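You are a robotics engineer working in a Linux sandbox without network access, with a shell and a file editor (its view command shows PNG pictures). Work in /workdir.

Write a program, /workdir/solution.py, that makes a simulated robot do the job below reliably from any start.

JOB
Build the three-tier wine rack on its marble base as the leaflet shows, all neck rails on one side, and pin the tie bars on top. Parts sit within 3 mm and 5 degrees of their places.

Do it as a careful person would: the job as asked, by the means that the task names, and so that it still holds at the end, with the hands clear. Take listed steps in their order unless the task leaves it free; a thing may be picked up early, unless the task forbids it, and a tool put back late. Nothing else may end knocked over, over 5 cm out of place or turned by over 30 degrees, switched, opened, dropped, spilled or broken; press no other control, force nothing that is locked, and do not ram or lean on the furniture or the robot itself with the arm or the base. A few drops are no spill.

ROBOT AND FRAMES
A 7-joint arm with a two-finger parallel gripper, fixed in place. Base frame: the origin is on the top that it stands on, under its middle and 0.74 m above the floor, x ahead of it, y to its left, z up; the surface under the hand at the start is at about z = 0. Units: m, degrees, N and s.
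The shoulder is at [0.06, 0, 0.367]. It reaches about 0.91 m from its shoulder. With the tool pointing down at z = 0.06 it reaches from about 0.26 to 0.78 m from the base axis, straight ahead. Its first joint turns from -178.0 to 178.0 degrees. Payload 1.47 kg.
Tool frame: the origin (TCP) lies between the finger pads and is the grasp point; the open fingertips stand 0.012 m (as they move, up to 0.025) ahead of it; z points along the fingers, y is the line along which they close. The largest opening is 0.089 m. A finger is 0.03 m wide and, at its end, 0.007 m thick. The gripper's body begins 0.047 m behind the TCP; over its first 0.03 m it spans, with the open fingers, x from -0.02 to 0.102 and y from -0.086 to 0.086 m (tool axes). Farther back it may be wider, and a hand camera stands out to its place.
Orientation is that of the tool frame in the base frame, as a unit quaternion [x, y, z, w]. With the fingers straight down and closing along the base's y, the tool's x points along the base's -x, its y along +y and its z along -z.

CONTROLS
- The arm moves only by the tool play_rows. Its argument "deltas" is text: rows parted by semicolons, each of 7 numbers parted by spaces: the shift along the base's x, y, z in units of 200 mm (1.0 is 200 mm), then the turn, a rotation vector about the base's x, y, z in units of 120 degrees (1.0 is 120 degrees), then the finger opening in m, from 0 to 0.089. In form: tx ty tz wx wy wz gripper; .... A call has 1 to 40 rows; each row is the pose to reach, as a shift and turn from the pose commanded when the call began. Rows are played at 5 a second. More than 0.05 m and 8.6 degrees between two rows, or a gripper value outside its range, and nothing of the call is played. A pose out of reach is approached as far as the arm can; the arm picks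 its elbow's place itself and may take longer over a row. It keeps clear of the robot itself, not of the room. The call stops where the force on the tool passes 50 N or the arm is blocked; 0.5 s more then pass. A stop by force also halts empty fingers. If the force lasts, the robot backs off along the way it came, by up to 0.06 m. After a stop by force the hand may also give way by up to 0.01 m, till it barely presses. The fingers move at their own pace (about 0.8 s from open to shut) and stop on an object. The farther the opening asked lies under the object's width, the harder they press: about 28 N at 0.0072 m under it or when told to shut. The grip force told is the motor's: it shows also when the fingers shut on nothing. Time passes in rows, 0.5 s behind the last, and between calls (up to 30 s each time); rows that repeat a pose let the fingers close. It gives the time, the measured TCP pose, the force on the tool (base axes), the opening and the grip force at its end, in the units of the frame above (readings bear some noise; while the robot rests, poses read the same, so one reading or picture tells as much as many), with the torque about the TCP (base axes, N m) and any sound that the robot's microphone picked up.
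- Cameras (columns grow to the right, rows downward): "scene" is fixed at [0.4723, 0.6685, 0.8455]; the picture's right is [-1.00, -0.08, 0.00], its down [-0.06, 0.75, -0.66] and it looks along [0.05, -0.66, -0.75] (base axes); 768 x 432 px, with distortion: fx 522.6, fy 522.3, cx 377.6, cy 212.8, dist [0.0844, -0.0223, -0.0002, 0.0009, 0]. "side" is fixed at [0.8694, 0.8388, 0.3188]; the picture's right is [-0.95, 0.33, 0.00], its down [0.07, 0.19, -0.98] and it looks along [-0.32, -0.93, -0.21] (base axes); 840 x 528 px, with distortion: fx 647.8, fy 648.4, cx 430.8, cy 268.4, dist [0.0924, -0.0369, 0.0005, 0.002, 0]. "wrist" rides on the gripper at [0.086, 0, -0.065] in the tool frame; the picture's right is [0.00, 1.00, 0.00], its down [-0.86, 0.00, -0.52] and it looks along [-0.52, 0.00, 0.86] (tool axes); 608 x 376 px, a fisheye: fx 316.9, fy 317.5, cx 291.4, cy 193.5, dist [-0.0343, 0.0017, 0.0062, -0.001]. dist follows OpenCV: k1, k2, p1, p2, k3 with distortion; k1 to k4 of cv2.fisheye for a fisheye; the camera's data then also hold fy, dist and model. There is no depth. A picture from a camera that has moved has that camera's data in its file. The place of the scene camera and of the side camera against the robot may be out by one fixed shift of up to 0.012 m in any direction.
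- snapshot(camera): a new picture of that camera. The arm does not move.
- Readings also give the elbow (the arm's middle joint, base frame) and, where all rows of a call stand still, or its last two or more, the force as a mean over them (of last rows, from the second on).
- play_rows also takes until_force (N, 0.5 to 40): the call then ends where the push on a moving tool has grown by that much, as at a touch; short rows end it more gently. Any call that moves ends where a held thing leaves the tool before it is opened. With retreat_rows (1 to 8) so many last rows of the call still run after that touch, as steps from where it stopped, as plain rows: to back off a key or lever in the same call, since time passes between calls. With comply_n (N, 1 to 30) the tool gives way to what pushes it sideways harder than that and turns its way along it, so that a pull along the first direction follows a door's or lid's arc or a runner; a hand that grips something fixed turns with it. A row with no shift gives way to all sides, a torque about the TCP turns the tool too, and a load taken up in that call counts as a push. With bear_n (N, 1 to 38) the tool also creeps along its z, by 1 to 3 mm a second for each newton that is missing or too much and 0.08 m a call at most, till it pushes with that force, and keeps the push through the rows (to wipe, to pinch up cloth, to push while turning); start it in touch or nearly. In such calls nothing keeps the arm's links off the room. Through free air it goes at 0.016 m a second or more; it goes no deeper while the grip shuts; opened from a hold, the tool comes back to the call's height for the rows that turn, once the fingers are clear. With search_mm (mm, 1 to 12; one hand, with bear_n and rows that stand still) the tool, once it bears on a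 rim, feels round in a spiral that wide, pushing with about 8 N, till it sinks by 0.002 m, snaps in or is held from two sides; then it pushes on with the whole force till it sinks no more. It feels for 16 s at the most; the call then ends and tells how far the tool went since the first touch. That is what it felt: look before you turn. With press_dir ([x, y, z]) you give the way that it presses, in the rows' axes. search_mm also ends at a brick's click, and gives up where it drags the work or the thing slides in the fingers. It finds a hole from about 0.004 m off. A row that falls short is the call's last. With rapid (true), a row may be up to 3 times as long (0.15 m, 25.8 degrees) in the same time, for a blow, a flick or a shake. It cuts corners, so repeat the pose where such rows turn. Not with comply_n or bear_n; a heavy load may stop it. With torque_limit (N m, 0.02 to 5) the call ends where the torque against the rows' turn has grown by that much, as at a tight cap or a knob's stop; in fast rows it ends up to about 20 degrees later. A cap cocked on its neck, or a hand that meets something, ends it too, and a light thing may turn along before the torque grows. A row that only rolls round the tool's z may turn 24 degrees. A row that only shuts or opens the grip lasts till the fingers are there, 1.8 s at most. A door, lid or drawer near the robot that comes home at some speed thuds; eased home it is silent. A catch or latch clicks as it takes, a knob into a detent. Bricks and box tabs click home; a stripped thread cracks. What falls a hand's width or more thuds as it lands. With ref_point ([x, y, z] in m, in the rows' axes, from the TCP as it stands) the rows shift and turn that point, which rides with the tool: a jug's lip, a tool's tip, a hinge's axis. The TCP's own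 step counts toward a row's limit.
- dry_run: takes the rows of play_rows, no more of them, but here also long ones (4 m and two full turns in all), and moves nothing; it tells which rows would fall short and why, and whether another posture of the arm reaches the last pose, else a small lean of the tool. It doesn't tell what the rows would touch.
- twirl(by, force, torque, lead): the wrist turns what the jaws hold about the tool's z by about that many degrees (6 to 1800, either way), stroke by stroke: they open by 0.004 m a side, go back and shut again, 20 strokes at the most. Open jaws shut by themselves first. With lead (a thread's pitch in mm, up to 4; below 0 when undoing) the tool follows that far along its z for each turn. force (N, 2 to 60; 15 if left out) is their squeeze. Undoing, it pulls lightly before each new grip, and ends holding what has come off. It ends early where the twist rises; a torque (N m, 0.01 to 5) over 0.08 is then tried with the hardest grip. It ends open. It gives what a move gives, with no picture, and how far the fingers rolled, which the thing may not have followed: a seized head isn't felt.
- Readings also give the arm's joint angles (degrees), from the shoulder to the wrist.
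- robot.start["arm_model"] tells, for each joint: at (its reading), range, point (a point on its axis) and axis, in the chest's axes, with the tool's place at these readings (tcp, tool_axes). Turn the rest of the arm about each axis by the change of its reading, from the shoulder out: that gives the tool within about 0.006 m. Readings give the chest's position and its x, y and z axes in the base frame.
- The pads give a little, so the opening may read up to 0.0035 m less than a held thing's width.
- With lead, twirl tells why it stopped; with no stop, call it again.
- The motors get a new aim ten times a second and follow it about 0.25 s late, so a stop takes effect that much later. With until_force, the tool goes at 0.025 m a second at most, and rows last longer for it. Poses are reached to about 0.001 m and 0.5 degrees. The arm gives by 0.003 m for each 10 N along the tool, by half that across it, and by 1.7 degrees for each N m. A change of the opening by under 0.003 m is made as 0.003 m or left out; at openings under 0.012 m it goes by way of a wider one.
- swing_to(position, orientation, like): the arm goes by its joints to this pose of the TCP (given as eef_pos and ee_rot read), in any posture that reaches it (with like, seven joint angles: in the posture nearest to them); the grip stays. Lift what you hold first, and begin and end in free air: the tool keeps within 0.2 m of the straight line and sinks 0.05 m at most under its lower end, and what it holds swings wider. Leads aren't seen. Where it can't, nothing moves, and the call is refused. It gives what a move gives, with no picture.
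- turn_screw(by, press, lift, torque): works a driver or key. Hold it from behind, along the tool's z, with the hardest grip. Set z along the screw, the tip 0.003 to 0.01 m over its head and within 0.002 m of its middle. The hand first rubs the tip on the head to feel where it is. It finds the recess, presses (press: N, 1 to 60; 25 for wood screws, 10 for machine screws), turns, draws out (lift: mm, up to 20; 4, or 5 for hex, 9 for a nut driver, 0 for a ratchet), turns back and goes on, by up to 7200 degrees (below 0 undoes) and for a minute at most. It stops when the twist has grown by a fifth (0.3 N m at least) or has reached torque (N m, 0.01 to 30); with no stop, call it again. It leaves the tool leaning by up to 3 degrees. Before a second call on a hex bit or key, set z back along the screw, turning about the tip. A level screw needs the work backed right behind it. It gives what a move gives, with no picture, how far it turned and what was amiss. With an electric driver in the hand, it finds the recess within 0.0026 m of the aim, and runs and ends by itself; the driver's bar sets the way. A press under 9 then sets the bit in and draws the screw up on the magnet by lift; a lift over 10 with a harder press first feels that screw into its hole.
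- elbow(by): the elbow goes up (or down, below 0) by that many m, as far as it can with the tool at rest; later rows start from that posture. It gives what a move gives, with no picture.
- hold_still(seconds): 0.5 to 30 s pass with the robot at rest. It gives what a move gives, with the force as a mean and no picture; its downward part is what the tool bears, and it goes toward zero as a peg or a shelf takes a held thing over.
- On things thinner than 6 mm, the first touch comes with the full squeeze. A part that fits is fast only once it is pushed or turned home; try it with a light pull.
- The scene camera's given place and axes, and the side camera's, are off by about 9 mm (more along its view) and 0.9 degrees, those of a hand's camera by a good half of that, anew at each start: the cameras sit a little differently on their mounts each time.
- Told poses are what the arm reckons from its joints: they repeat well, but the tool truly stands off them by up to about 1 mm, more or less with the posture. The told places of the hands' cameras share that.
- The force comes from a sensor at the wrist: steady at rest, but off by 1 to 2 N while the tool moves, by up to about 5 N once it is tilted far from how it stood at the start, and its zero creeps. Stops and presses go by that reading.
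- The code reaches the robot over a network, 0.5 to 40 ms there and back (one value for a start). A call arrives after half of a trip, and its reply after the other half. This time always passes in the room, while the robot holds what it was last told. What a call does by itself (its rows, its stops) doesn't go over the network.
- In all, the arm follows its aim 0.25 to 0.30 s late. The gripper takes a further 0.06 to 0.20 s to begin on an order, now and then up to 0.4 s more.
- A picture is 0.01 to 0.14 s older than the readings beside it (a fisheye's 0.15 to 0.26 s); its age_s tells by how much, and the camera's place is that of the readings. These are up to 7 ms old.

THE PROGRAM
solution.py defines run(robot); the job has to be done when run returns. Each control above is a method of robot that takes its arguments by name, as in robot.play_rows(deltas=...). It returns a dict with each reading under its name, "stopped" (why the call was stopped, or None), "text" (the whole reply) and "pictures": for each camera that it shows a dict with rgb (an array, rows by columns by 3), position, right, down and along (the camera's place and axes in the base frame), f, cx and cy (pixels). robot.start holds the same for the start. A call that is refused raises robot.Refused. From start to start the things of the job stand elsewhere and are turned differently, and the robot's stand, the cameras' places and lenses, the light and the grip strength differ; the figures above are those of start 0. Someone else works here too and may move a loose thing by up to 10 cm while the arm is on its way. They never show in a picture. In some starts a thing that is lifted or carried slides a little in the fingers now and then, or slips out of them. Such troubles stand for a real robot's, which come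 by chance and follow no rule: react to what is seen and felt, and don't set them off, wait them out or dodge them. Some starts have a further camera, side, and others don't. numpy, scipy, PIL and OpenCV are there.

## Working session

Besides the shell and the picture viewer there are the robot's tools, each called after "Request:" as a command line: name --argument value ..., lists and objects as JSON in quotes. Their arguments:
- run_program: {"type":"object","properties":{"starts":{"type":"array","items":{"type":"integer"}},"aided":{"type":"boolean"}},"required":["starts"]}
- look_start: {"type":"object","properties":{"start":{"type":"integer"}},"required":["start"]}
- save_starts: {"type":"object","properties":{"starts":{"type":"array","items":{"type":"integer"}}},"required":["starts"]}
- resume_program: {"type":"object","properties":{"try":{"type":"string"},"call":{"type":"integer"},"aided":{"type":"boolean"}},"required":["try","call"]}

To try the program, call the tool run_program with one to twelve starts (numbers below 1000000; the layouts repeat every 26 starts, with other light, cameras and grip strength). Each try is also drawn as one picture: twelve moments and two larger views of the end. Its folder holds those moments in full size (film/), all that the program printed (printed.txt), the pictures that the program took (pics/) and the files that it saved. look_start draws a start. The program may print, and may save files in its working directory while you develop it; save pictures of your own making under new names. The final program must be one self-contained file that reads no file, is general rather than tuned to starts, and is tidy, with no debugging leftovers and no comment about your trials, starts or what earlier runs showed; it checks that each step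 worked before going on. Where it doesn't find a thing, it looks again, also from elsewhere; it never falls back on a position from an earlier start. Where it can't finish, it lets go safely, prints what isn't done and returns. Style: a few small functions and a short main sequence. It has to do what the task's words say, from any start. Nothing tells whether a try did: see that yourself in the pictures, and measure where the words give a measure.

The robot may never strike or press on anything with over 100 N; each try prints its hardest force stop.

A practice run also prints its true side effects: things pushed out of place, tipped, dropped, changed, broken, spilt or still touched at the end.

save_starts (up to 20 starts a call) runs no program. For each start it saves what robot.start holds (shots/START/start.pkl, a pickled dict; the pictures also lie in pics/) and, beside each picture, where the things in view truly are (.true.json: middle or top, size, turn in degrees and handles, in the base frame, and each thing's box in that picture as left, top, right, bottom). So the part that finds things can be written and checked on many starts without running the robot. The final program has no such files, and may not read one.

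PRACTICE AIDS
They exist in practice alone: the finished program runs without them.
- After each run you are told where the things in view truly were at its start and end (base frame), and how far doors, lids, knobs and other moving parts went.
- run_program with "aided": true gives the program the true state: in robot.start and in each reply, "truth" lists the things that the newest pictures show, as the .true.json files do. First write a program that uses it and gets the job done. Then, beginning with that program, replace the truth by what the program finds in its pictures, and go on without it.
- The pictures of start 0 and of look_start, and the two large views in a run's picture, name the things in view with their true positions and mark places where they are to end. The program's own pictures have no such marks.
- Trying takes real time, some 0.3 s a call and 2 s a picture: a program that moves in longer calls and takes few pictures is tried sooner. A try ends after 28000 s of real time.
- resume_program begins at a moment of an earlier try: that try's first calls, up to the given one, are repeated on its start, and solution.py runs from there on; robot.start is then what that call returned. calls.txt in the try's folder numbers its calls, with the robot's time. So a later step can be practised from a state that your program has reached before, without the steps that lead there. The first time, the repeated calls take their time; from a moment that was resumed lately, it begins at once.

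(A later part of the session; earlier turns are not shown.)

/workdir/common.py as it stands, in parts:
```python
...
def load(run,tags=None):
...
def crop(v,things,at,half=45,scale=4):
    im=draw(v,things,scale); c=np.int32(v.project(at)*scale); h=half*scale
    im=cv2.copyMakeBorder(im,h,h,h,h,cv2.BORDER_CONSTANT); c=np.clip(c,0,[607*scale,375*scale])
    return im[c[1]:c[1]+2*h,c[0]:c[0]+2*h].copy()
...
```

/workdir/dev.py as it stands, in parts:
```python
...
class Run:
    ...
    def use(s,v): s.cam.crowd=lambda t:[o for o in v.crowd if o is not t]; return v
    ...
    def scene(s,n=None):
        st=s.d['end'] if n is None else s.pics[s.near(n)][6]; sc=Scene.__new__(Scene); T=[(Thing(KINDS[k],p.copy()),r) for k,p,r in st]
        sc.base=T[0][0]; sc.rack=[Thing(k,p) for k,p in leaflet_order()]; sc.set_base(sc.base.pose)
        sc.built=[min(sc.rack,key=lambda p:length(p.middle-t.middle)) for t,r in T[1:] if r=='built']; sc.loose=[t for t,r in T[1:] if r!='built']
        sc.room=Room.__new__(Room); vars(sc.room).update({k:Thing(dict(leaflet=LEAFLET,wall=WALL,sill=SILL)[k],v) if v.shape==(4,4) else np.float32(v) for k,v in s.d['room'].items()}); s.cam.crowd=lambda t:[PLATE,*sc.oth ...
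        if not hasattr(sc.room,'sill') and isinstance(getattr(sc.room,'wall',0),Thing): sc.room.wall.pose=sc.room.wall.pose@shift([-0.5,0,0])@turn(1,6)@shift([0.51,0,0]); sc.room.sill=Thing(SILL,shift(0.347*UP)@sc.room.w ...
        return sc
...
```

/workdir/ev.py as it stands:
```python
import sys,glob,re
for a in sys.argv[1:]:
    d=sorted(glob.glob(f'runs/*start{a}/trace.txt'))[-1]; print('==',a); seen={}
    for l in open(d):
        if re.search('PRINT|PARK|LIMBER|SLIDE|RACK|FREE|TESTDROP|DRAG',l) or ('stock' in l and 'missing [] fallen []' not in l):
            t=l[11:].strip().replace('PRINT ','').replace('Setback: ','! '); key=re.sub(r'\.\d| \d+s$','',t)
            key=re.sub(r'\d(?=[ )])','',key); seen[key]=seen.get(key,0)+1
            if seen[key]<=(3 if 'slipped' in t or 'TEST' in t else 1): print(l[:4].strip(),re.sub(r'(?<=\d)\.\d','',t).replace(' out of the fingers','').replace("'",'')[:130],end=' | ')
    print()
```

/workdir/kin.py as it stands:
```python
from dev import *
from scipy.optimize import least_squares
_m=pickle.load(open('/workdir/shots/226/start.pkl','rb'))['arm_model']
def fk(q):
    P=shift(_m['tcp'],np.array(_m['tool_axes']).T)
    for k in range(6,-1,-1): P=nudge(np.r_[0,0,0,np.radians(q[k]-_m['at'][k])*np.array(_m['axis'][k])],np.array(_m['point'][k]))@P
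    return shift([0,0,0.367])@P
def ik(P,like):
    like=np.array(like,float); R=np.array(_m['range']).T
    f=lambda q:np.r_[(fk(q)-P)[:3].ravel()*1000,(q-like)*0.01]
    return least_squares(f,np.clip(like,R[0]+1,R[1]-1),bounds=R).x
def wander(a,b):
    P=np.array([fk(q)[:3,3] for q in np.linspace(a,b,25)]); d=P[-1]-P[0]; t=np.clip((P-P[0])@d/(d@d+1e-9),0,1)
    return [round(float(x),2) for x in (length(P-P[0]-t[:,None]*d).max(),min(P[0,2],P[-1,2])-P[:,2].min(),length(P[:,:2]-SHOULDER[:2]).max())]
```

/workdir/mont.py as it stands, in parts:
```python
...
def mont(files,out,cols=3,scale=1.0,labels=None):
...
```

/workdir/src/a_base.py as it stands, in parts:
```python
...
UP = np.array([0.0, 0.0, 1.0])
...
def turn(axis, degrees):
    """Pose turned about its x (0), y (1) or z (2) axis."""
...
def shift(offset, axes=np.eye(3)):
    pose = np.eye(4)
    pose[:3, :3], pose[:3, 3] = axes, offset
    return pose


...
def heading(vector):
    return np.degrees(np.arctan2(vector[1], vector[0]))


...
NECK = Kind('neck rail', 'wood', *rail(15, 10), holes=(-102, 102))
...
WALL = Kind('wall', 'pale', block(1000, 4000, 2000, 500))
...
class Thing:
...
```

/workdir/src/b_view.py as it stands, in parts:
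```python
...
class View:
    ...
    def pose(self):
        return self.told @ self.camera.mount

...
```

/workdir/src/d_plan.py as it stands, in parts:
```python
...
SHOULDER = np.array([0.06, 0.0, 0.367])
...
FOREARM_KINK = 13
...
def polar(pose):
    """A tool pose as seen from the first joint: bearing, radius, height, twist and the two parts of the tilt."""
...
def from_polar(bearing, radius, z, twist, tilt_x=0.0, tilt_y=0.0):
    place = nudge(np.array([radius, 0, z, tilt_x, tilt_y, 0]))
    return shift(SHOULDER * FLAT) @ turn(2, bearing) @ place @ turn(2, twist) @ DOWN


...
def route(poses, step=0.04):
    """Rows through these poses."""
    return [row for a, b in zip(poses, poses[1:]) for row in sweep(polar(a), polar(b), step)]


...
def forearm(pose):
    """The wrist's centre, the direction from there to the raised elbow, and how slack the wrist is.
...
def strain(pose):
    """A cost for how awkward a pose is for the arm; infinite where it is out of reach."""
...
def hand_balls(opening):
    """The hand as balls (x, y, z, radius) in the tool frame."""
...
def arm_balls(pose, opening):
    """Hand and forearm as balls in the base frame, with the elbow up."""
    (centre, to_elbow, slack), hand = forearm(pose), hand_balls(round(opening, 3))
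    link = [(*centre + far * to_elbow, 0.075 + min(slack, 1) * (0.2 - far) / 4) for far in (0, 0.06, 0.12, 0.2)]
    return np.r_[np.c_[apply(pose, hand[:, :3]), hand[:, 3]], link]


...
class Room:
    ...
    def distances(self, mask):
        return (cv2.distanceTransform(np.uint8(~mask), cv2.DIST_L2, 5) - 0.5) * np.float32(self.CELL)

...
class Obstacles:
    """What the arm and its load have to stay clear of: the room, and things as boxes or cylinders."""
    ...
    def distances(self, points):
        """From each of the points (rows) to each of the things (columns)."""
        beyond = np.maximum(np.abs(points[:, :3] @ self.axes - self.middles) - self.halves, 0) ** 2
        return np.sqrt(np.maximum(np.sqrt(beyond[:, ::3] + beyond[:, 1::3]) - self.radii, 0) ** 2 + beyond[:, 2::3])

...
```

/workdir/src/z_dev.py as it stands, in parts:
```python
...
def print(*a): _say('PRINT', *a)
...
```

View /workdir/v/a.png

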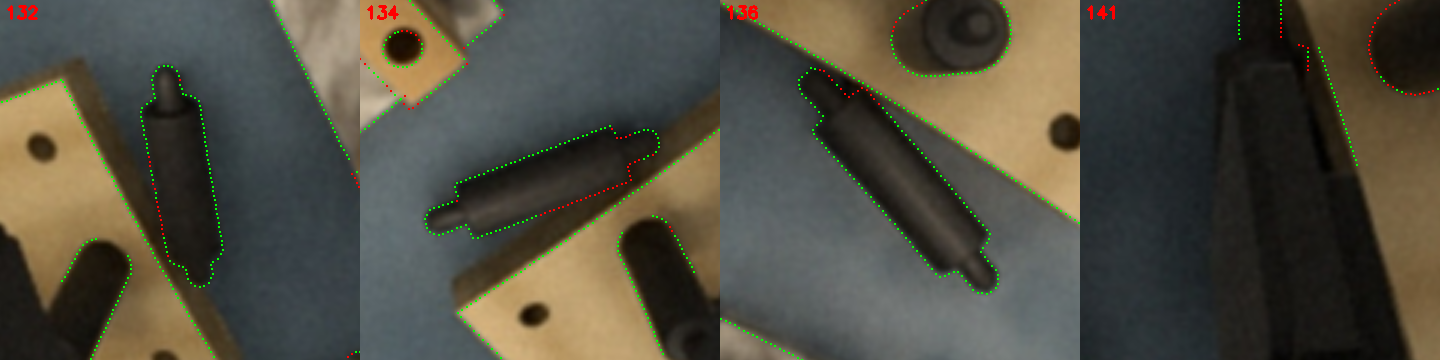

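```bash
cd /workdir && cat > t22.py <<'E'
from kin import *
from scipy.optimize import least_squares
rng=np.random.default_rng(0)
def est(pose):
    c,e,sl=forearm(pose); o=turn(2,heading(c-SHOULDER))[:3,:3]; z=pose[:3,2]@o
    slope=np.degrees(np.arcsin(e[2])); bend=heading([z[0],-z[2]])-slope-FOREARM_KINK
    return bend, np.degrees(np.arcsin(z[1]))
def track(P):
    q=np.array([0,-17,0,130,0,36,0.]); 
    for X in route([fk(q),shift(0.15*UP)@P,P],0.08)[1::2]+[P]:
        f=lambda x:np.r_[(fk(x)-X)[:3].ravel()*1000,(x-q)*0.02,x[2]*1]
        q=least_squares(f,q).x
    return q
out=[]
while len(out)<45:
    P=from_polar(0,rng.uniform(0.2,0.7),rng.choice([0.03,0.03,0.2]),rng.uniform(0,140))@turn(1,rng.choice([-45,45,45,30,30,20]))
    if strain(P)==np.inf: continue
    q=track(P); b,s=est(P); p=polar(P)
    out.append((round(q[6]),'j5',round(q[4]),'j6',round(q[5]),'r %.2f z %.2f tw %d'%tuple(p[1:4]),'bend %d side %d'%(b,s),'est',round(p[3]+heading([max(b,0)+1,s])), round(p[3]+2*s)))
for o in sorted(out): print(*o)
E
timeout 550 python3 t22.py
```

```text
-190 j5 95 j6 45 r 0.23 z 0.03 tw 60 bend 8 side 43 est 139 148
-177 j5 39 j6 32 r 0.21 z 0.03 tw 127 bend 24 side 15 est 159 159
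-174 j5 52 j6 32 r 0.24 z 0.03 tw 110 bend 19 side 21 est 156 154
-173 j5 70 j6 31 r 0.26 z 0.03 tw 90 bend 8 side 27 est 161 145
-172 j5 34 j6 36 r 0.25 z 0.03 tw 129 bend 30 side 16 est 157 162
-168 j5 40 j6 24 r 0.27 z 0.03 tw 124 bend 17 side 13 est 160 152
-166 j5 24 j6 67 r 0.37 z 0.03 tw 135 bend 63 side 20 est 153 176
-164 j5 87 j6 20 r 0.29 z 0.03 tw 75 bend -6 side 19 est 163 116
-158 j5 26 j6 77 r 0.47 z 0.03 tw 130 bend 74 side 24 est 148 179
-156 j5 16 j6 73 r 0.41 z 0.20 tw 139 bend 72 side 14 est 151 168
-155 j5 95 j6 41 r 0.50 z 0.03 tw 54 bend -13 side 41 est 143 138
-154 j5 21 j6 101 r 0.51 z 0.20 tw 139 bend 101 side 19 est 150 179
-154 j5 28 j6 79 r 0.35 z 0.20 tw 120 bend 75 side 25 est 139 172
-153 j5 47 j6 40 r 0.41 z 0.03 tw 99 bend 27 side 26 est 143 153
-152 j5 58 j6 36 r 0.41 z 0.03 tw 87 bend 18 side 29 est 144 146
-150 j5 37 j6 47 r 0.45 z 0.03 tw 110 bend 39 side 24 est 141 159
-148 j5 21 j6 73 r 0.58 z 0.03 tw 130 bend 71 side 19 est 145 169
-146 j5 15 j6 62 r 0.44 z 0.20 tw 130 bend 60 side 12 est 143 157
-146 j5 46 j6 64 r 0.53 z 0.03 tw 98 bend 53 side 39 est 134 177
-145 j5 14 j6 71 r 0.63 z 0.03 tw 134 bend 70 side 12 est 144 160
-144 j5 33 j6 35 r 0.44 z 0.03 tw 108 bend 28 side 17 est 139 144
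-137 j5 44 j6 71 r 0.49 z 0.20 tw 94 bend 62 side 39 est 126 174
-136 j5 66 j6 21 r 0.42 z 0.03 tw 69 bend 4 side 19 est 145 109
-133 j5 33 j6 58 r 0.22 z 0.20 tw 86 bend 54 side 25 est 111 137
-131 j5 34 j6 103 r 0.61 z 0.20 tw 116 bend 104 side 32 est 133 181
-130 j5 99 j6 27 r 0.48 z 0.20 tw 33 bend -16 side 30 est 122 95
-129 j5 49 j6 67 r 0.65 z 0.03 tw 87 bend 55 side 43 est 125 175
-125 j5 43 j6 47 r 0.34 z 0.20 tw 77 bend 37 side 29 est 115 137
-123 j5 54 j6 61 r 0.68 z 0.03 tw 77 bend 45 side 44 est 122 167
-117 j5 42 j6 48 r 0.50 z 0.20 tw 76 bend 38 side 29 est 113 136
-115 j5 32 j6 68 r 0.69 z 0.03 tw 91 bend 63 side 29 est 116 150
-113 j5 76 j6 20 r 0.60 z 0.03 tw 40 bend -1 side 21 est 128 83
-107 j5 62 j6 26 r 0.64 z 0.03 tw 48 bend 8 side 24 est 116 97
-104 j5 61 j6 26 r 0.38 z 0.20 tw 45 bend 11 side 25 est 110 97
-103 j5 90 j6 5 r 0.50 z 0.03 tw 20 bend -10 side 7 est 103 36
-91 j5 51 j6 28 r 0.56 z 0.20 tw 43 bend 15 side 23 est 98 90
-86 j5 34 j6 32 r 0.30 z 0.20 tw 51 bend 27 side 18 est 84 88
-81 j5 47 j6 16 r 0.60 z 0.03 tw 37 bend 8 side 13 est 91 64
-69 j5 -60 j6 49 r 0.67 z 0.20 tw 121 bend 27 side -42 est 65 36
-55 j5 -55 j6 60 r 0.67 z 0.03 tw 102 bend 43 side -44 est 57 12
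-48 j5 -58 j6 57 r 0.63 z 0.03 tw 102 bend 37 side -44 est 53 12
-18 j5 11 j6 14 r 0.32 z 0.20 tw 8 bend 12 side 3 est 23 16
-16 j5 -36 j6 60 r 0.37 z 0.03 tw 63 bend 53 side -28 est 35 6
-3 j5 2 j6 27 r 0.66 z 0.20 tw 2 bend 26 side 0 est 4 4
4 j5 -5 j6 -7 r 0.67 z 0.03 tw 0 bend -6 side 0 est 13 1
```

```bash
cd /workdir && grep -E " pick|Setback|let go|TESTDROP|DRAG|thud" runs/019_start271/trace.txt | sed -n '/TESTDROP/,$p' | grep -v -E "pick post|let go" | cut -c1-5,13-175 | sed 's/aside \[\] //'
```

```text
 197  TESTDROP belly rail b (27.9 -149.3 174.1)
 198    play_rows    thud (439.4 -280.8 194.0) F [0.1, -0.2, -0.1] T [0.04, 0.04, 0.0] g 0.0277 
 199 PRINT Setback: the belly rail slipped out of the fingers.
 206  pick belly rail (386.9 -333.9 28.4) up -1.00 cost 4.15 pitch 180 tip (-0.0 -0.0 37.0) open 0.037 az -45 r 0.47 z 0.04 tw -9
 214 PRINT Setback: the belly rail slipped out of the fingers.
 221  pick belly rail (448.6 -312.6 11.0) up 0.00 cost 5.09 pitch 90 tip (0.0 -9.0 20.0) open 0.055 az -38 r 0.50 z 0.03 tw -4
 229 PRINT Setback: the belly rail slipped out of the fingers.
 238  pick belly rail (450.2 -310.4 11.0) up 0.00 cost 5.60 pitch 90 tip (-0.7 -1.9 20.0) open 0.055 az -38 r 0.51 z 0.03 tw -5
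 252  pick belly rail (640.0 0.0 11.0) up 0.00 cost 5.69 pitch 90 tip (-83.9 1.1 20.0) open 0.055 az 5 r 0.54 z 0.03 tw 129
 273  pick pin (268.6 -342.2 8.8) up 0.21 cost 2.37 pitch 65 tip (2.7 -0.0 35.7) open 0.036 az -55 r 0.40 z 0.03 tw -88
 289  pick pin (690.0 -0.0 8.8) up 0.21 cost 1.69 pitch 30 tip (-5.4 0.0 30.4) open 0.036 az 1 r 0.61 z 0.03 tw -46
 308  pick belly rail (716.8 -339.7 20.0) up 1.00 cost 0.73 pitch 20 tip (5.8 -0.0 10.7) open 0.037 az -27 r 0.74 z 0.03 tw 32
 318 PRINT Setback: the belly rail slipped out of the fingers.
 331  pick belly rail (718.1 -349.2 20.0) up 1.00 cost 0.83 pitch 20 tip (3.1 -0.0 18.2) open 0.037 az -28 r 0.74 z 0.04 tw 36
 425  pick neck rail (738.5 -169.4 20.0) up 1.00 cost 0.30 pitch 10 tip (-3.0 0.0 13.3) open 0.037 az -14 r 0.70 z 0.04 tw 10
 433  TESTDROP neck rail b (89.4 29.0 284.5)
 434    play_rows    thud, thud (495.1 -94.8 308.2) F [0.0, 0.0, -1.4] T [0.02, 0.0, 0.0] g 0.0283 
 435 PRINT Setback: the neck rail slipped out of the fingers.
 442  DRAG neck rail (473.9 -133.0 31.0) None
 456  DRAG neck rail (473.9 -133.0 31.0) None
 471  DRAG neck rail (473.9 -133.0 31.0) None
 487  DRAG neck rail (473.9 -133.0 31.0) None
 503  DRAG neck rail (473.9 -133.0 31.0) None
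 503  pick belly rail (405.1 -179.5 142.0) up 1.00 cost 0.26 pitch 0 tip (0.0 -0.0 9.7) open 0.037 az -27 r 0.39 z 0.16 tw 29
 518  DRAG neck rail (473.9 -133.0 31.0) None
 518  pick neck rail (400.9 -69.6 142.0) up 1.00 cost 0.25 pitch 0 tip (0.0 -0.0 13.0) open 0.037 az -11 r 0.35 z 0.16 tw 13
 533  pick neck rail (473.9 -133.0 31.0) up 0.00 cost 6.67 pitch 90 tip (84.1 -4.9 20.0) open 0.055 az -17 r 0.52 z 0.05 tw 2
 541 PRINT Setback: the neck rail slipped out of the fingers.
 552  pick neck rail (676.3 -128.7 11.4) up 0.08 cost 5.43 pitch 90 tip (1.1 1.1 20.0) open 0.055 az -10 r 0.63 z 0.03 tw -94
 567  pick neck rail (430.3 -509.7 118.0) up 0.00 cost 3.30 pitch 45 tip (-78.6 0.0 23.6) open 0.037 az -54 r 0.61 z 0.21 tw 0
 583  pick neck rail (538.2 50.7 20.0) up 1.00 cost 0.15 pitch 0 tip (0.0 -0.0 13.0) open 0.037 az 6 r 0.48 z 0.04 tw 0
 592    play_rows  stopped in row 4: the held thi  thud (503.8 9.8 192.6) F [0.3, -0.2, -1.2] T [0.04, 0.1, 0.01] g 0.0 
 592 PRINT Setback: the neck rail slipped out of the fingers.
 599  pick neck rail (535.3 81.2 11.0) up 0.00 cost 2.55 pitch 90 tip (-0.0 -9.0 20.0) open 0.055 az 9 r 0.48 z 0.03 tw -3
 607  TESTDROP neck rail b (177.8 0.9 180.0)
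 609 PRINT Setback: the neck rail slipped out of the fingers.
 616  pick neck rail (602.8 -68.5 24.6) up 0.03 cost 3.38 pitch 90 tip (-6.4 -6.4 20.0) open 0.055 az -8 r 0.55 z 0.04 tw 123
 626 PRINT Setback: the neck rail could not be gripped.
 635  pick neck rail (633.4 193.4 11.0) up 0.00 cost 2.55 pitch 90 tip (-0.0 -9.0 20.0) open 0.055 az 18 r 0.61 z 0.03 tw -15
 638 PRINT Setback: the neck rail is not where it was.
 647  pick neck rail (596.4 -96.8 14.5) up -0.02 cost 4.11 pitch 90 tip (-36.4 -1.4 20.0) open 0.055 az -8 r 0.54 z 0.03 tw 115
 650 PRINT Setback: the neck rail is not where it was.
```

```bash
cd /workdir && python3 ev.py 270 272 285 | sed 's/stock [0-9]* views; //g; s/missing \[\] //g'
```

```text
== 270
58 PARK belly rail (794 -210 20) | 66 ! the belly rail could not be gripped. | 77 PARK belly rail (850 -241 20) | 95 PARK belly rail (830 -211 20) | 125 PARK belly rail (830 -209 20) | 154 ! the belly rail slipped. | 258 TESTDROP post b (-115 120 216) | 260 ! the post slipped. | 267 fallen [(post, (505 -441 11))] 2s | 307 TESTDROP post b (73 79 228) | 309 ! the post slipped. | 316 fallen [(post, (505 -441 11)), (post, (337 -132 11))] 2s | 316 PARK post (337 -132 11) | 333 PARK post (686 65 11) | 471 ! the pin is not where it was. | 480 RACK 16 -> [0, 1, 2, 3, 4, 5, 6, 8, 9, 10, 11, 12, 13, 14, 15] | 480 missing [belly rail] fallen [(pin, (529 -469 8))] 8s | 497 RACK 15 -> [0, 1, 2, 3, 4, 5, 6, 8, 9, 10, 11, 12, 13, 14, 15, 7] | 497 fallen [(pin, (529 -469 8))] 4s | 497 PARK pin (529 -469 8) | 506 TESTDROP pin b (-293 140 87) | 508 ! the pin slipped. | 518 RACK 16 -> [0, 1, 2, 3, 4, 5, 6, 8, 9, 10, 11, 12, 14, 15, 7] | 518 missing [belly rail] fallen [(pin, (526 -519 8))] 9s | 532 RACK 15 -> [0, 1, 2, 3, 4, 5, 6, 8, 9, 10, 11, 12, 14, 15, 7, 13] | 532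 fallen [(pin, (526 -519 8))] 5s | 532 PARK pin (526 -519 8) | 614 The wine rack is built and pinned. | 
== 272
49 SLIDE (-0 0 3) 0 deg | 72 PARK belly rail (774 -225 20) | 88 PARK tie bar (178 -130 7) | 170 ! the neck rail slipped. | 179 fallen [(neck rail, (759 -251 11))] 8s | 179 PARK neck rail (759 -251 11) | 195 PARK neck rail (115 -527 11) | 207 SLIDE (0 0 3) 0 deg | 212 PARK neck rail (676 131 118) | 258 TESTDROP belly rail b (109 -141 162) | 260 ! the belly rail slipped. | 269 fallen [(belly rail, (573 -258 21)), (pin, (493 -285 8))] 11s | 269 PARK belly rail (573 -258 21) | 286 PARK belly rail (686 65 11) | 304 PARK belly rail (587 55 118) | 323 PARK pin (493 -285 8) | 354 TESTDROP belly rail b (-0 -91 184) | 356 ! the belly rail slipped. | 369 fallen [(belly rail, (422 -154 50))] 9s | 369 PARK belly rail (422 -154 50) | 388 PARK belly rail (686 65 20) | 452 TESTDROP post b (-134 -111 210) | 454 ! the post slipped. | 465 fallen [(belly rail, (529 -339 118)), (post, (316 -257 17))] 2s | 465 PARK post (316 -257 17) | 500 ! the post does not go home. | 500 FREE HAND | 510 fallen [(belly rail, (529 -339 118)), (post, (599 40 11))] 2s | 510 PARK post (599 40 11) | 525 PARK post (686 65 11) | 731 The wine rack is built and pinned. | 
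== 285
79 PARK pin (144 80 22) | 94 PARK tie bar (280 276 7) | 102 TESTDROP tie bar b (157 -123 91) | 104 ! the tie bar slipped. | 113 missing [tie bar] fallen [] 1s | 339 TESTDROP tie bar b (-167 84 271) | 341 ! the tie bar slipped. | 348 PARK tie bar (556 35 7) | 348 DRAG tie bar (556 35 7) ((30 -52 0), [34, 09, 04, 09, 02, 01]) | 361 RACK 14 -> [0, 1, 2, 3, 4, 5, 6, 8, 9, 10, 11, 12, 13] | 361 fallen [(belly rail, (251 -100 33)), (tie bar, (409 338 11))] 8s | 361 PARK belly rail (251 -100 33) | 366 ! the belly rail is not where it was. | 379 missing [belly rail] fallen [(tie bar, (409 338 11))] 7s | 396 RACK 13 -> [0, 1, 2, 3, 4, 5, 6, 8, 9, 10, 11, 12, 13, 7] | 396 PARK tie bar (582 -4 7) | 396 DRAG tie bar (582 -4 7) ((0 -60 0), [51, 02, 03, -1237, 05, 06]) | 409 PARK tie bar (595 -24 7) | 409 DRAG tie bar (595 -24 7) ((0 -60 0), [42, 04, 03, 04, 02, 01]) | 422 fallen [(belly rail, (252 -101 33))] 9s | 438 missing [belly rail] fallen [] 7s | 455 PARK tie bar (605 -41 7) | 465 ! the tie bar is not where it was. | 465 FREE HAND | 466 TESTDROP tie bar b (-21 -201 301) | 477 missing [tie bar] fallen [(tie bar, (605 262 12))] 3s | 494 fallen [(tie bar, (605 262 12))] 8s | 494 PARK tie bar (605 262 12) | 494 DRAG tie bar (605 262 12) ((-15 58 0), [267, 01, 05, 494, 03, 03]) | 527 missing [tie bar] fallen [] 9s | 542 ! there is no tie bar that can be taken. | 576 SLIDE (0 0 -9) 6 deg | 651 The wine rack is built and pinned. | 
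```

```bash
cd /workdir && cat > t21.py <<'E'
from dry import *
np.set_printoptions(suppress=True)
r=Run(271)
ns=[n for n in r.pics if 609<n<=650]
print(ns)
sc=r.scene(650); t=[t for t in sc.loose if t.kind is NECK and not t.upright][0]
ns=[n for n in r.pics if 638<n<=650]
mont([crop(r.use(v),v.crowd+[t]*(v.n<648),t.middle,130,2) for v in map(r.view,ns)],'v/a.png',4,labels=ns)
E
python3 t21.py
```

```text
[612, 614, 616, 621, 629, 631, 635, 638, 641, 643, 647, 650]
```

View /workdir/v/a.png

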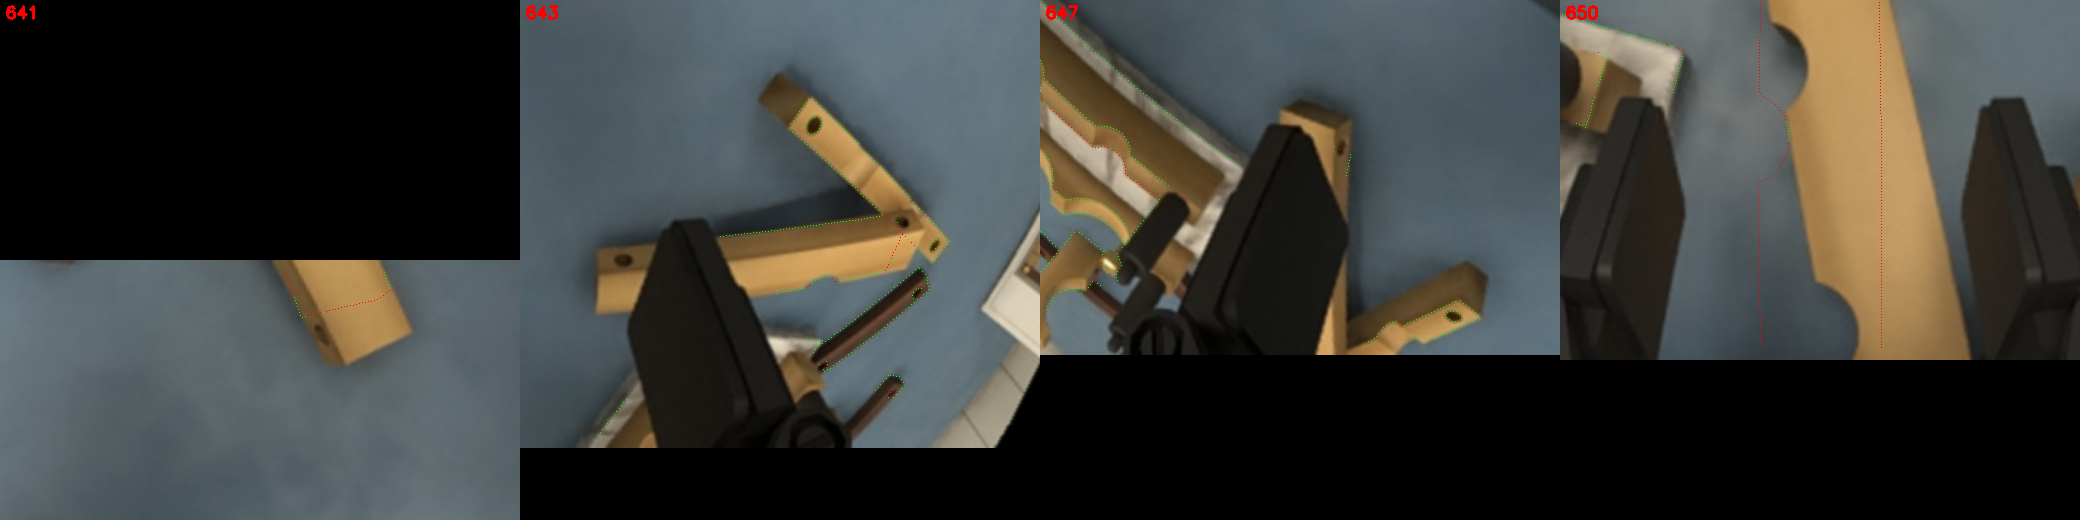

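```bash
cd /workdir && grep -E " pick|Setback|let go|play_rows|stock" runs/019_start270/trace.txt | awk '$1>=50 && $1<=165' | cut -c1-5,13-175 | sed 's/aside \[\] //'; echo; grep -E " pick|Setback|let go|play_rows|stock|SLIDE" runs/019_start272/trace.txt | awk '$1>=465 && $1<=503' | cut -c1-5,13-175 | sed 's/aside \[\] //'; echo;  grep -E " pick|Setback|let go|play_rows|stock|SLIDE" runs/019_start266/trace.txt | awk '$1>=79 && $1<=135' | cut -c1-5,13-175 | sed 's/aside \[\] //'
```

```text
  54    play_rows 15    (547.2 -124.4 54.7) F [-1.2, -0.6, 3.7] T [-0.16, -0.05, -0.08] g 0.022 
  54    let go; on base (-0.6 -55.6 40.1) gave (1.3 -1.3 -1.9)
  58  pick belly rail (794.0 -210.7 20.0) up 1.00 cost 1.79 pitch 0 tip (-100.0 -0.0 13.0) open 0.037 az -19 r 0.67 z 0.04 tw 28
  66 PRINT Setback: the belly rail could not be gripped.
  77  stock 3 views; missing [] fallen [] 1s
  77  pick belly rail (850.1 -241.3 20.0) up 1.00 cost 3.85 pitch 10 tip (-99.1 -0.0 25.1) open 0.028 az -20 r 0.74 z 0.05 tw 30
  82    play_rows 6 stopped in row 22: the force o   (748.9 -261.2 57.2) F [-0.5, -0.2, 1.2] T [0.0, 0.02, 0.0] g 0.0285 
  84 PRINT Setback: the belly rail could not be gripped.
  95  stock 3 views; missing [] fallen [] 1s
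  95  pick belly rail (830.7 -211.1 20.0) up 1.00 cost 3.42 pitch 10 tip (-84.7 -0.0 25.8) open 0.028 az -18 r 0.72 z 0.05 tw 26
 100    play_rows 6 stopped in row 22: the force o   (743.5 -226.1 57.3) F [-0.2, 0.3, 1.3] T [-0.02, -0.01, -0.01] g 0.0281 
 102 PRINT Setback: the belly rail could not be gripped.
 111  stock 3 views; missing [] fallen [] 1s
 111  pick belly rail (850.9 -241.4 20.0) up 1.00 cost 3.69 pitch 10 tip (-117.1 -0.0 25.1) open 0.028 az -21 r 0.72 z 0.05 tw 31
 116    play_rows 6 stopped in row 22: the force o   (731.5 -264.4 55.5) F [-0.5, -0.3, -0.8] T [0.06, -0.04, -0.01] g 0.0281 
 118 PRINT Setback: the belly rail could not be gripped.
 125  stock 3 views; missing [] fallen [] 1s
 125  pick belly rail (830.3 -209.6 20.0) up 1.00 cost 2.79 pitch 10 tip (-99.1 -0.0 25.1) open 0.032 az -18 r 0.70 z 0.05 tw 25
 137    play_rows 15    (575.5 109.2 50.1) F [0.2, -0.7, 3.3] T [0.0, 0.14, 0.0] g 0.022 
 137    let go; on base (188.9 -271.1 20.9) gave (1.4 0.4 -2.2)
 140  pick belly rail (850.9 -241.5 20.0) up 1.00 cost 1.73 pitch 45 tip (6.4 -0.0 20.3) open 0.037 az -17 r 0.82 z 0.04 tw 27
 154    play_rows  stopped in row 1: the held thi   (191.9 -565.2 83.3) F [-0.2, 0.0, 0.5] T [0.02, -0.07, 0.0] g 0.0 
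 154 PRINT Setback: the belly rail slipped out of the fingers.
 160  stock 2 views; missing [] fallen [] 1s
 160  pick post (354.4 -340.6 53.0) up 1.00 cost 0.15 pitch 0 tip (-0.0 -0.0 40.0) open 0.037 az -49 r 0.45 z 0.07 tw 9

 465  stock 3 views; missing [] fallen [('belly rail', '(529.6 -339.5 118.0)'), ('post', '(316.0 -257.2 17.0)')] 2s
 465  pick post (316.0 -257.2 17.0) up 0.30 cost 3.37 pitch 70 tip (2.7 -0.7 34.0) open 0.037 az -44 r 0.37 z 0.04 tw 59
 479    play_rows 15 stopped in row 18: the force o   (691.5 64.0 41.8) F [-0.3, 0.6, -0.4] T [-0.1, -0.06, -0.02] g 0.0196 
 483    play_rows 15 stopped in row 18: the force o   (692.3 63.7 41.6) F [-0.3, 0.4, 0.0] T [-0.06, -0.05, -0.02] g 0.0196 
 487    play_rows 15 stopped in row 17: the force o   (692.8 64.2 41.7) F [-0.9, 0.4, 0.4] T [-0.06, -0.05, -0.01] g 0.0196 
 491    play_rows 15 stopped in row 17: the force o   (687.2 63.9 41.8) F [0.0, 0.2, 0.4] T [0.0, -0.05, -0.01] g 0.0196 
 495    play_rows 15 stopped in row 18: the force o   (691.6 66.7 42.1) F [-0.2, 0.4, 0.2] T [-0.02, 0.0, -0.02] g 0.0196 
 499    play_rows 15 stopped in row 17: the force o   (689.9 61.6 42.2) F [-0.1, 0.4, 0.5] T [-0.06, -0.05, -0.01] g 0.0196 
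 500 PRINT Setback: the post does not go home.
 501    play_rows  stopped in row 8: the held thi  thud (564.9 49.1 226.5) F [-0.5, 0.3, -0.3] T [-0.05, -0.08, -0.01] g 0.0 

  79  stock 11 views; missing ['neck rail'] fallen [] 19s
  79  pick neck rail (469.8 -43.9 20.0) up 1.00 cost 0.49 pitch 0 tip (0.0 -0.0 13.0) open 0.037 az -6 r 0.41 z 0.04 tw 83
  91    play_rows 15    (366.1 -323.5 57.1) F [0.8, -1.0, 1.2] T [-0.03, 0.06, -0.03] g 0.022 
  91    let go; on base (-0.3 55.8 39.1) gave (0.7 0.2 -1.1)
  95  pick belly rail (761.6 -340.0 20.0) up 1.00 cost 1.28 pitch 30 tip (4.5 -0.0 18.9) open 0.037 az -26 r 0.77 z 0.04 tw 38
 110    play_rows 15 stopped in row 8: the force on   (475.7 -318.6 89.8) F [-0.6, 0.2, 1.8] T [-0.07, 0.12, -0.08] g 0.022 
 112  SLIDE (0.5 -0.3 3.0) 6.3 deg
 114    play_rows 15 stopped in row 10: the force o   (476.3 -316.5 88.6) F [0.2, -0.5, 0.5] T [-0.03, 0.1, -0.06] g 0.022 
 116  SLIDE (2.4 -0.4 -0.2) 6.1 deg
 118    play_rows 15 stopped in row 10: the force o   (478.8 -316.4 86.5) F [0.0, -2.3, 0.2] T [-0.22, 0.08, -0.05] g 0.022 
 120  SLIDE (4.1 0.6 -0.3) 8.0 deg
 122    play_rows 15 stopped in row 5: the force on   (474.8 -312.2 91.2) F [0.2, -0.7, 0.3] T [0.06, 0.06, -0.04] g 0.022 
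 126    play_rows 15 stopped in row 5: the force on   (477.1 -308.2 91.3) F [-0.5, 0.1, 2.7] T [0.17, 0.1, -0.02] g 0.022 
 130    play_rows 15 stopped in row 6: the force on   (476.9 -314.9 91.1) F [-0.6, 0.2, 1.6] T [0.14, 0.08, 0.0] g 0.022 
 131 PRINT Setback: the belly rail does not go home.
```

```bash
cd /workdir && cat > t21.py <<'E'
from dry import *
np.set_printoptions(suppress=True)
r=Run(266)
sc=r.scene(172); t=[t for t in sc.loose if t.kind is NECK and not t.upright][0]; print(t.pose.round(3))
ns=[n for n in r.pics if 51<n<=60]
mont([crop(r.use(v),v.crowd+[t],t.middle,130,2) for v in map(r.view,ns)],'v/a.png',4,labels=ns)
E
python3 t21.py
```

```text
[[-0.636  0.757 -0.15   0.525]
 [ 0.769  0.639 -0.036 -0.301]
 [ 0.068 -0.138 -0.988  0.05 ]
 [ 0.     0.     0.     1.   ]]
```

View /workdir/v/a.png

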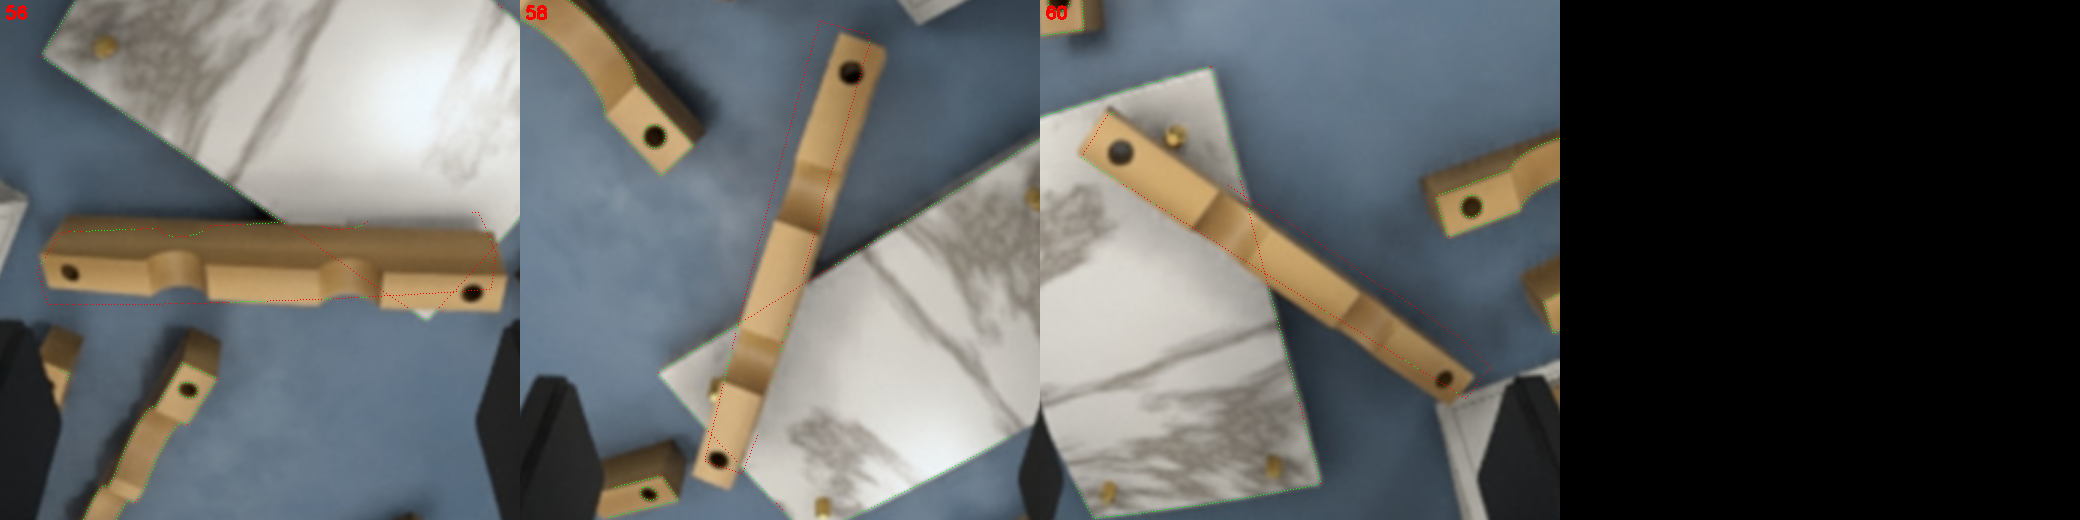

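```bash
cd /workdir && cat > t22.py <<'E'
from dev import *
class R: wall=Thing(WALL,shift([9,0,0])); sill=wall; leaflet=wall
ob=Obstacles(R,[]); rows={}
for d in sorted(glob.glob('runs/01[2-9]_*/log.pkl')):
    try: L=pickle.load(open(d,'rb'))['log']
    except Exception as e: continue
    for e in L:
        if e[0]=='call' and e[2]=='play_rows':
            r=e[4]; P=shift(r['eef_pos'],Rotation.from_quat(r['ee_rot']).as_matrix())
            b=arm_balls(P,max(r['opening'],0))[:-4]; g=ob.distances(b)[:,0]-b[:,3]; bad=any(k.startswith('out of reach') for k in r)
            if g.min()<0.012: k=(d[5:-8],bad); rows[k]=min(rows.get(k,(9,)),(round(g.min()*1000,1)/1000,e[1],int(g.argmin()),(hand_balls(round(max(r['opening'],0),3))[g.argmin()]*1000).round().tolist()))
for k,v in rows.items(): print(k,*v)
E
python3 t22.py
```

```text
('015_start231', False) 0.009800000000000001 342 75 [-15.0, 62.0, -63.0, 4.0]
('015_start232', False) 0.0103 77 155 [-15.0, -62.0, -63.0, 4.0]
('015_start233', False) 0.002 409 5 [-15.0, 25.0, 24.0, 0.0]
('015_start237', False) 0.0116 142 5 [-15.0, 18.0, 25.0, 0.0]
('015_start240', False) 0.0104 267 182 [0.0, 18.0, -92.0, 43.0]
('016_start257', False) 0.0087 340 75 [-15.0, 62.0, -63.0, 4.0]
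('016_start258', False) 0.011 100 155 [-15.0, -62.0, -63.0, 4.0]
('016_start263', False) 0.011800000000000001 143 5 [-15.0, 24.0, 24.0, 0.0]
('019_start266', False) 0.0039 263 145 [-15.0, -35.0, -33.0, 1.0]
('019_start266', True) 0.0037 354 145 [-15.0, -35.0, -33.0, 1.0]
('019_start271', False) 0.010199999999999999 97 115 [-15.0, -31.0, 3.0, 0.0]
('019_start274', False) 0.006 335 145 [-15.0, -55.0, -33.0, 2.0]
('019_start285', False) 0.0083 84 55 [-15.0, 40.0, -19.0, 0.0]
```

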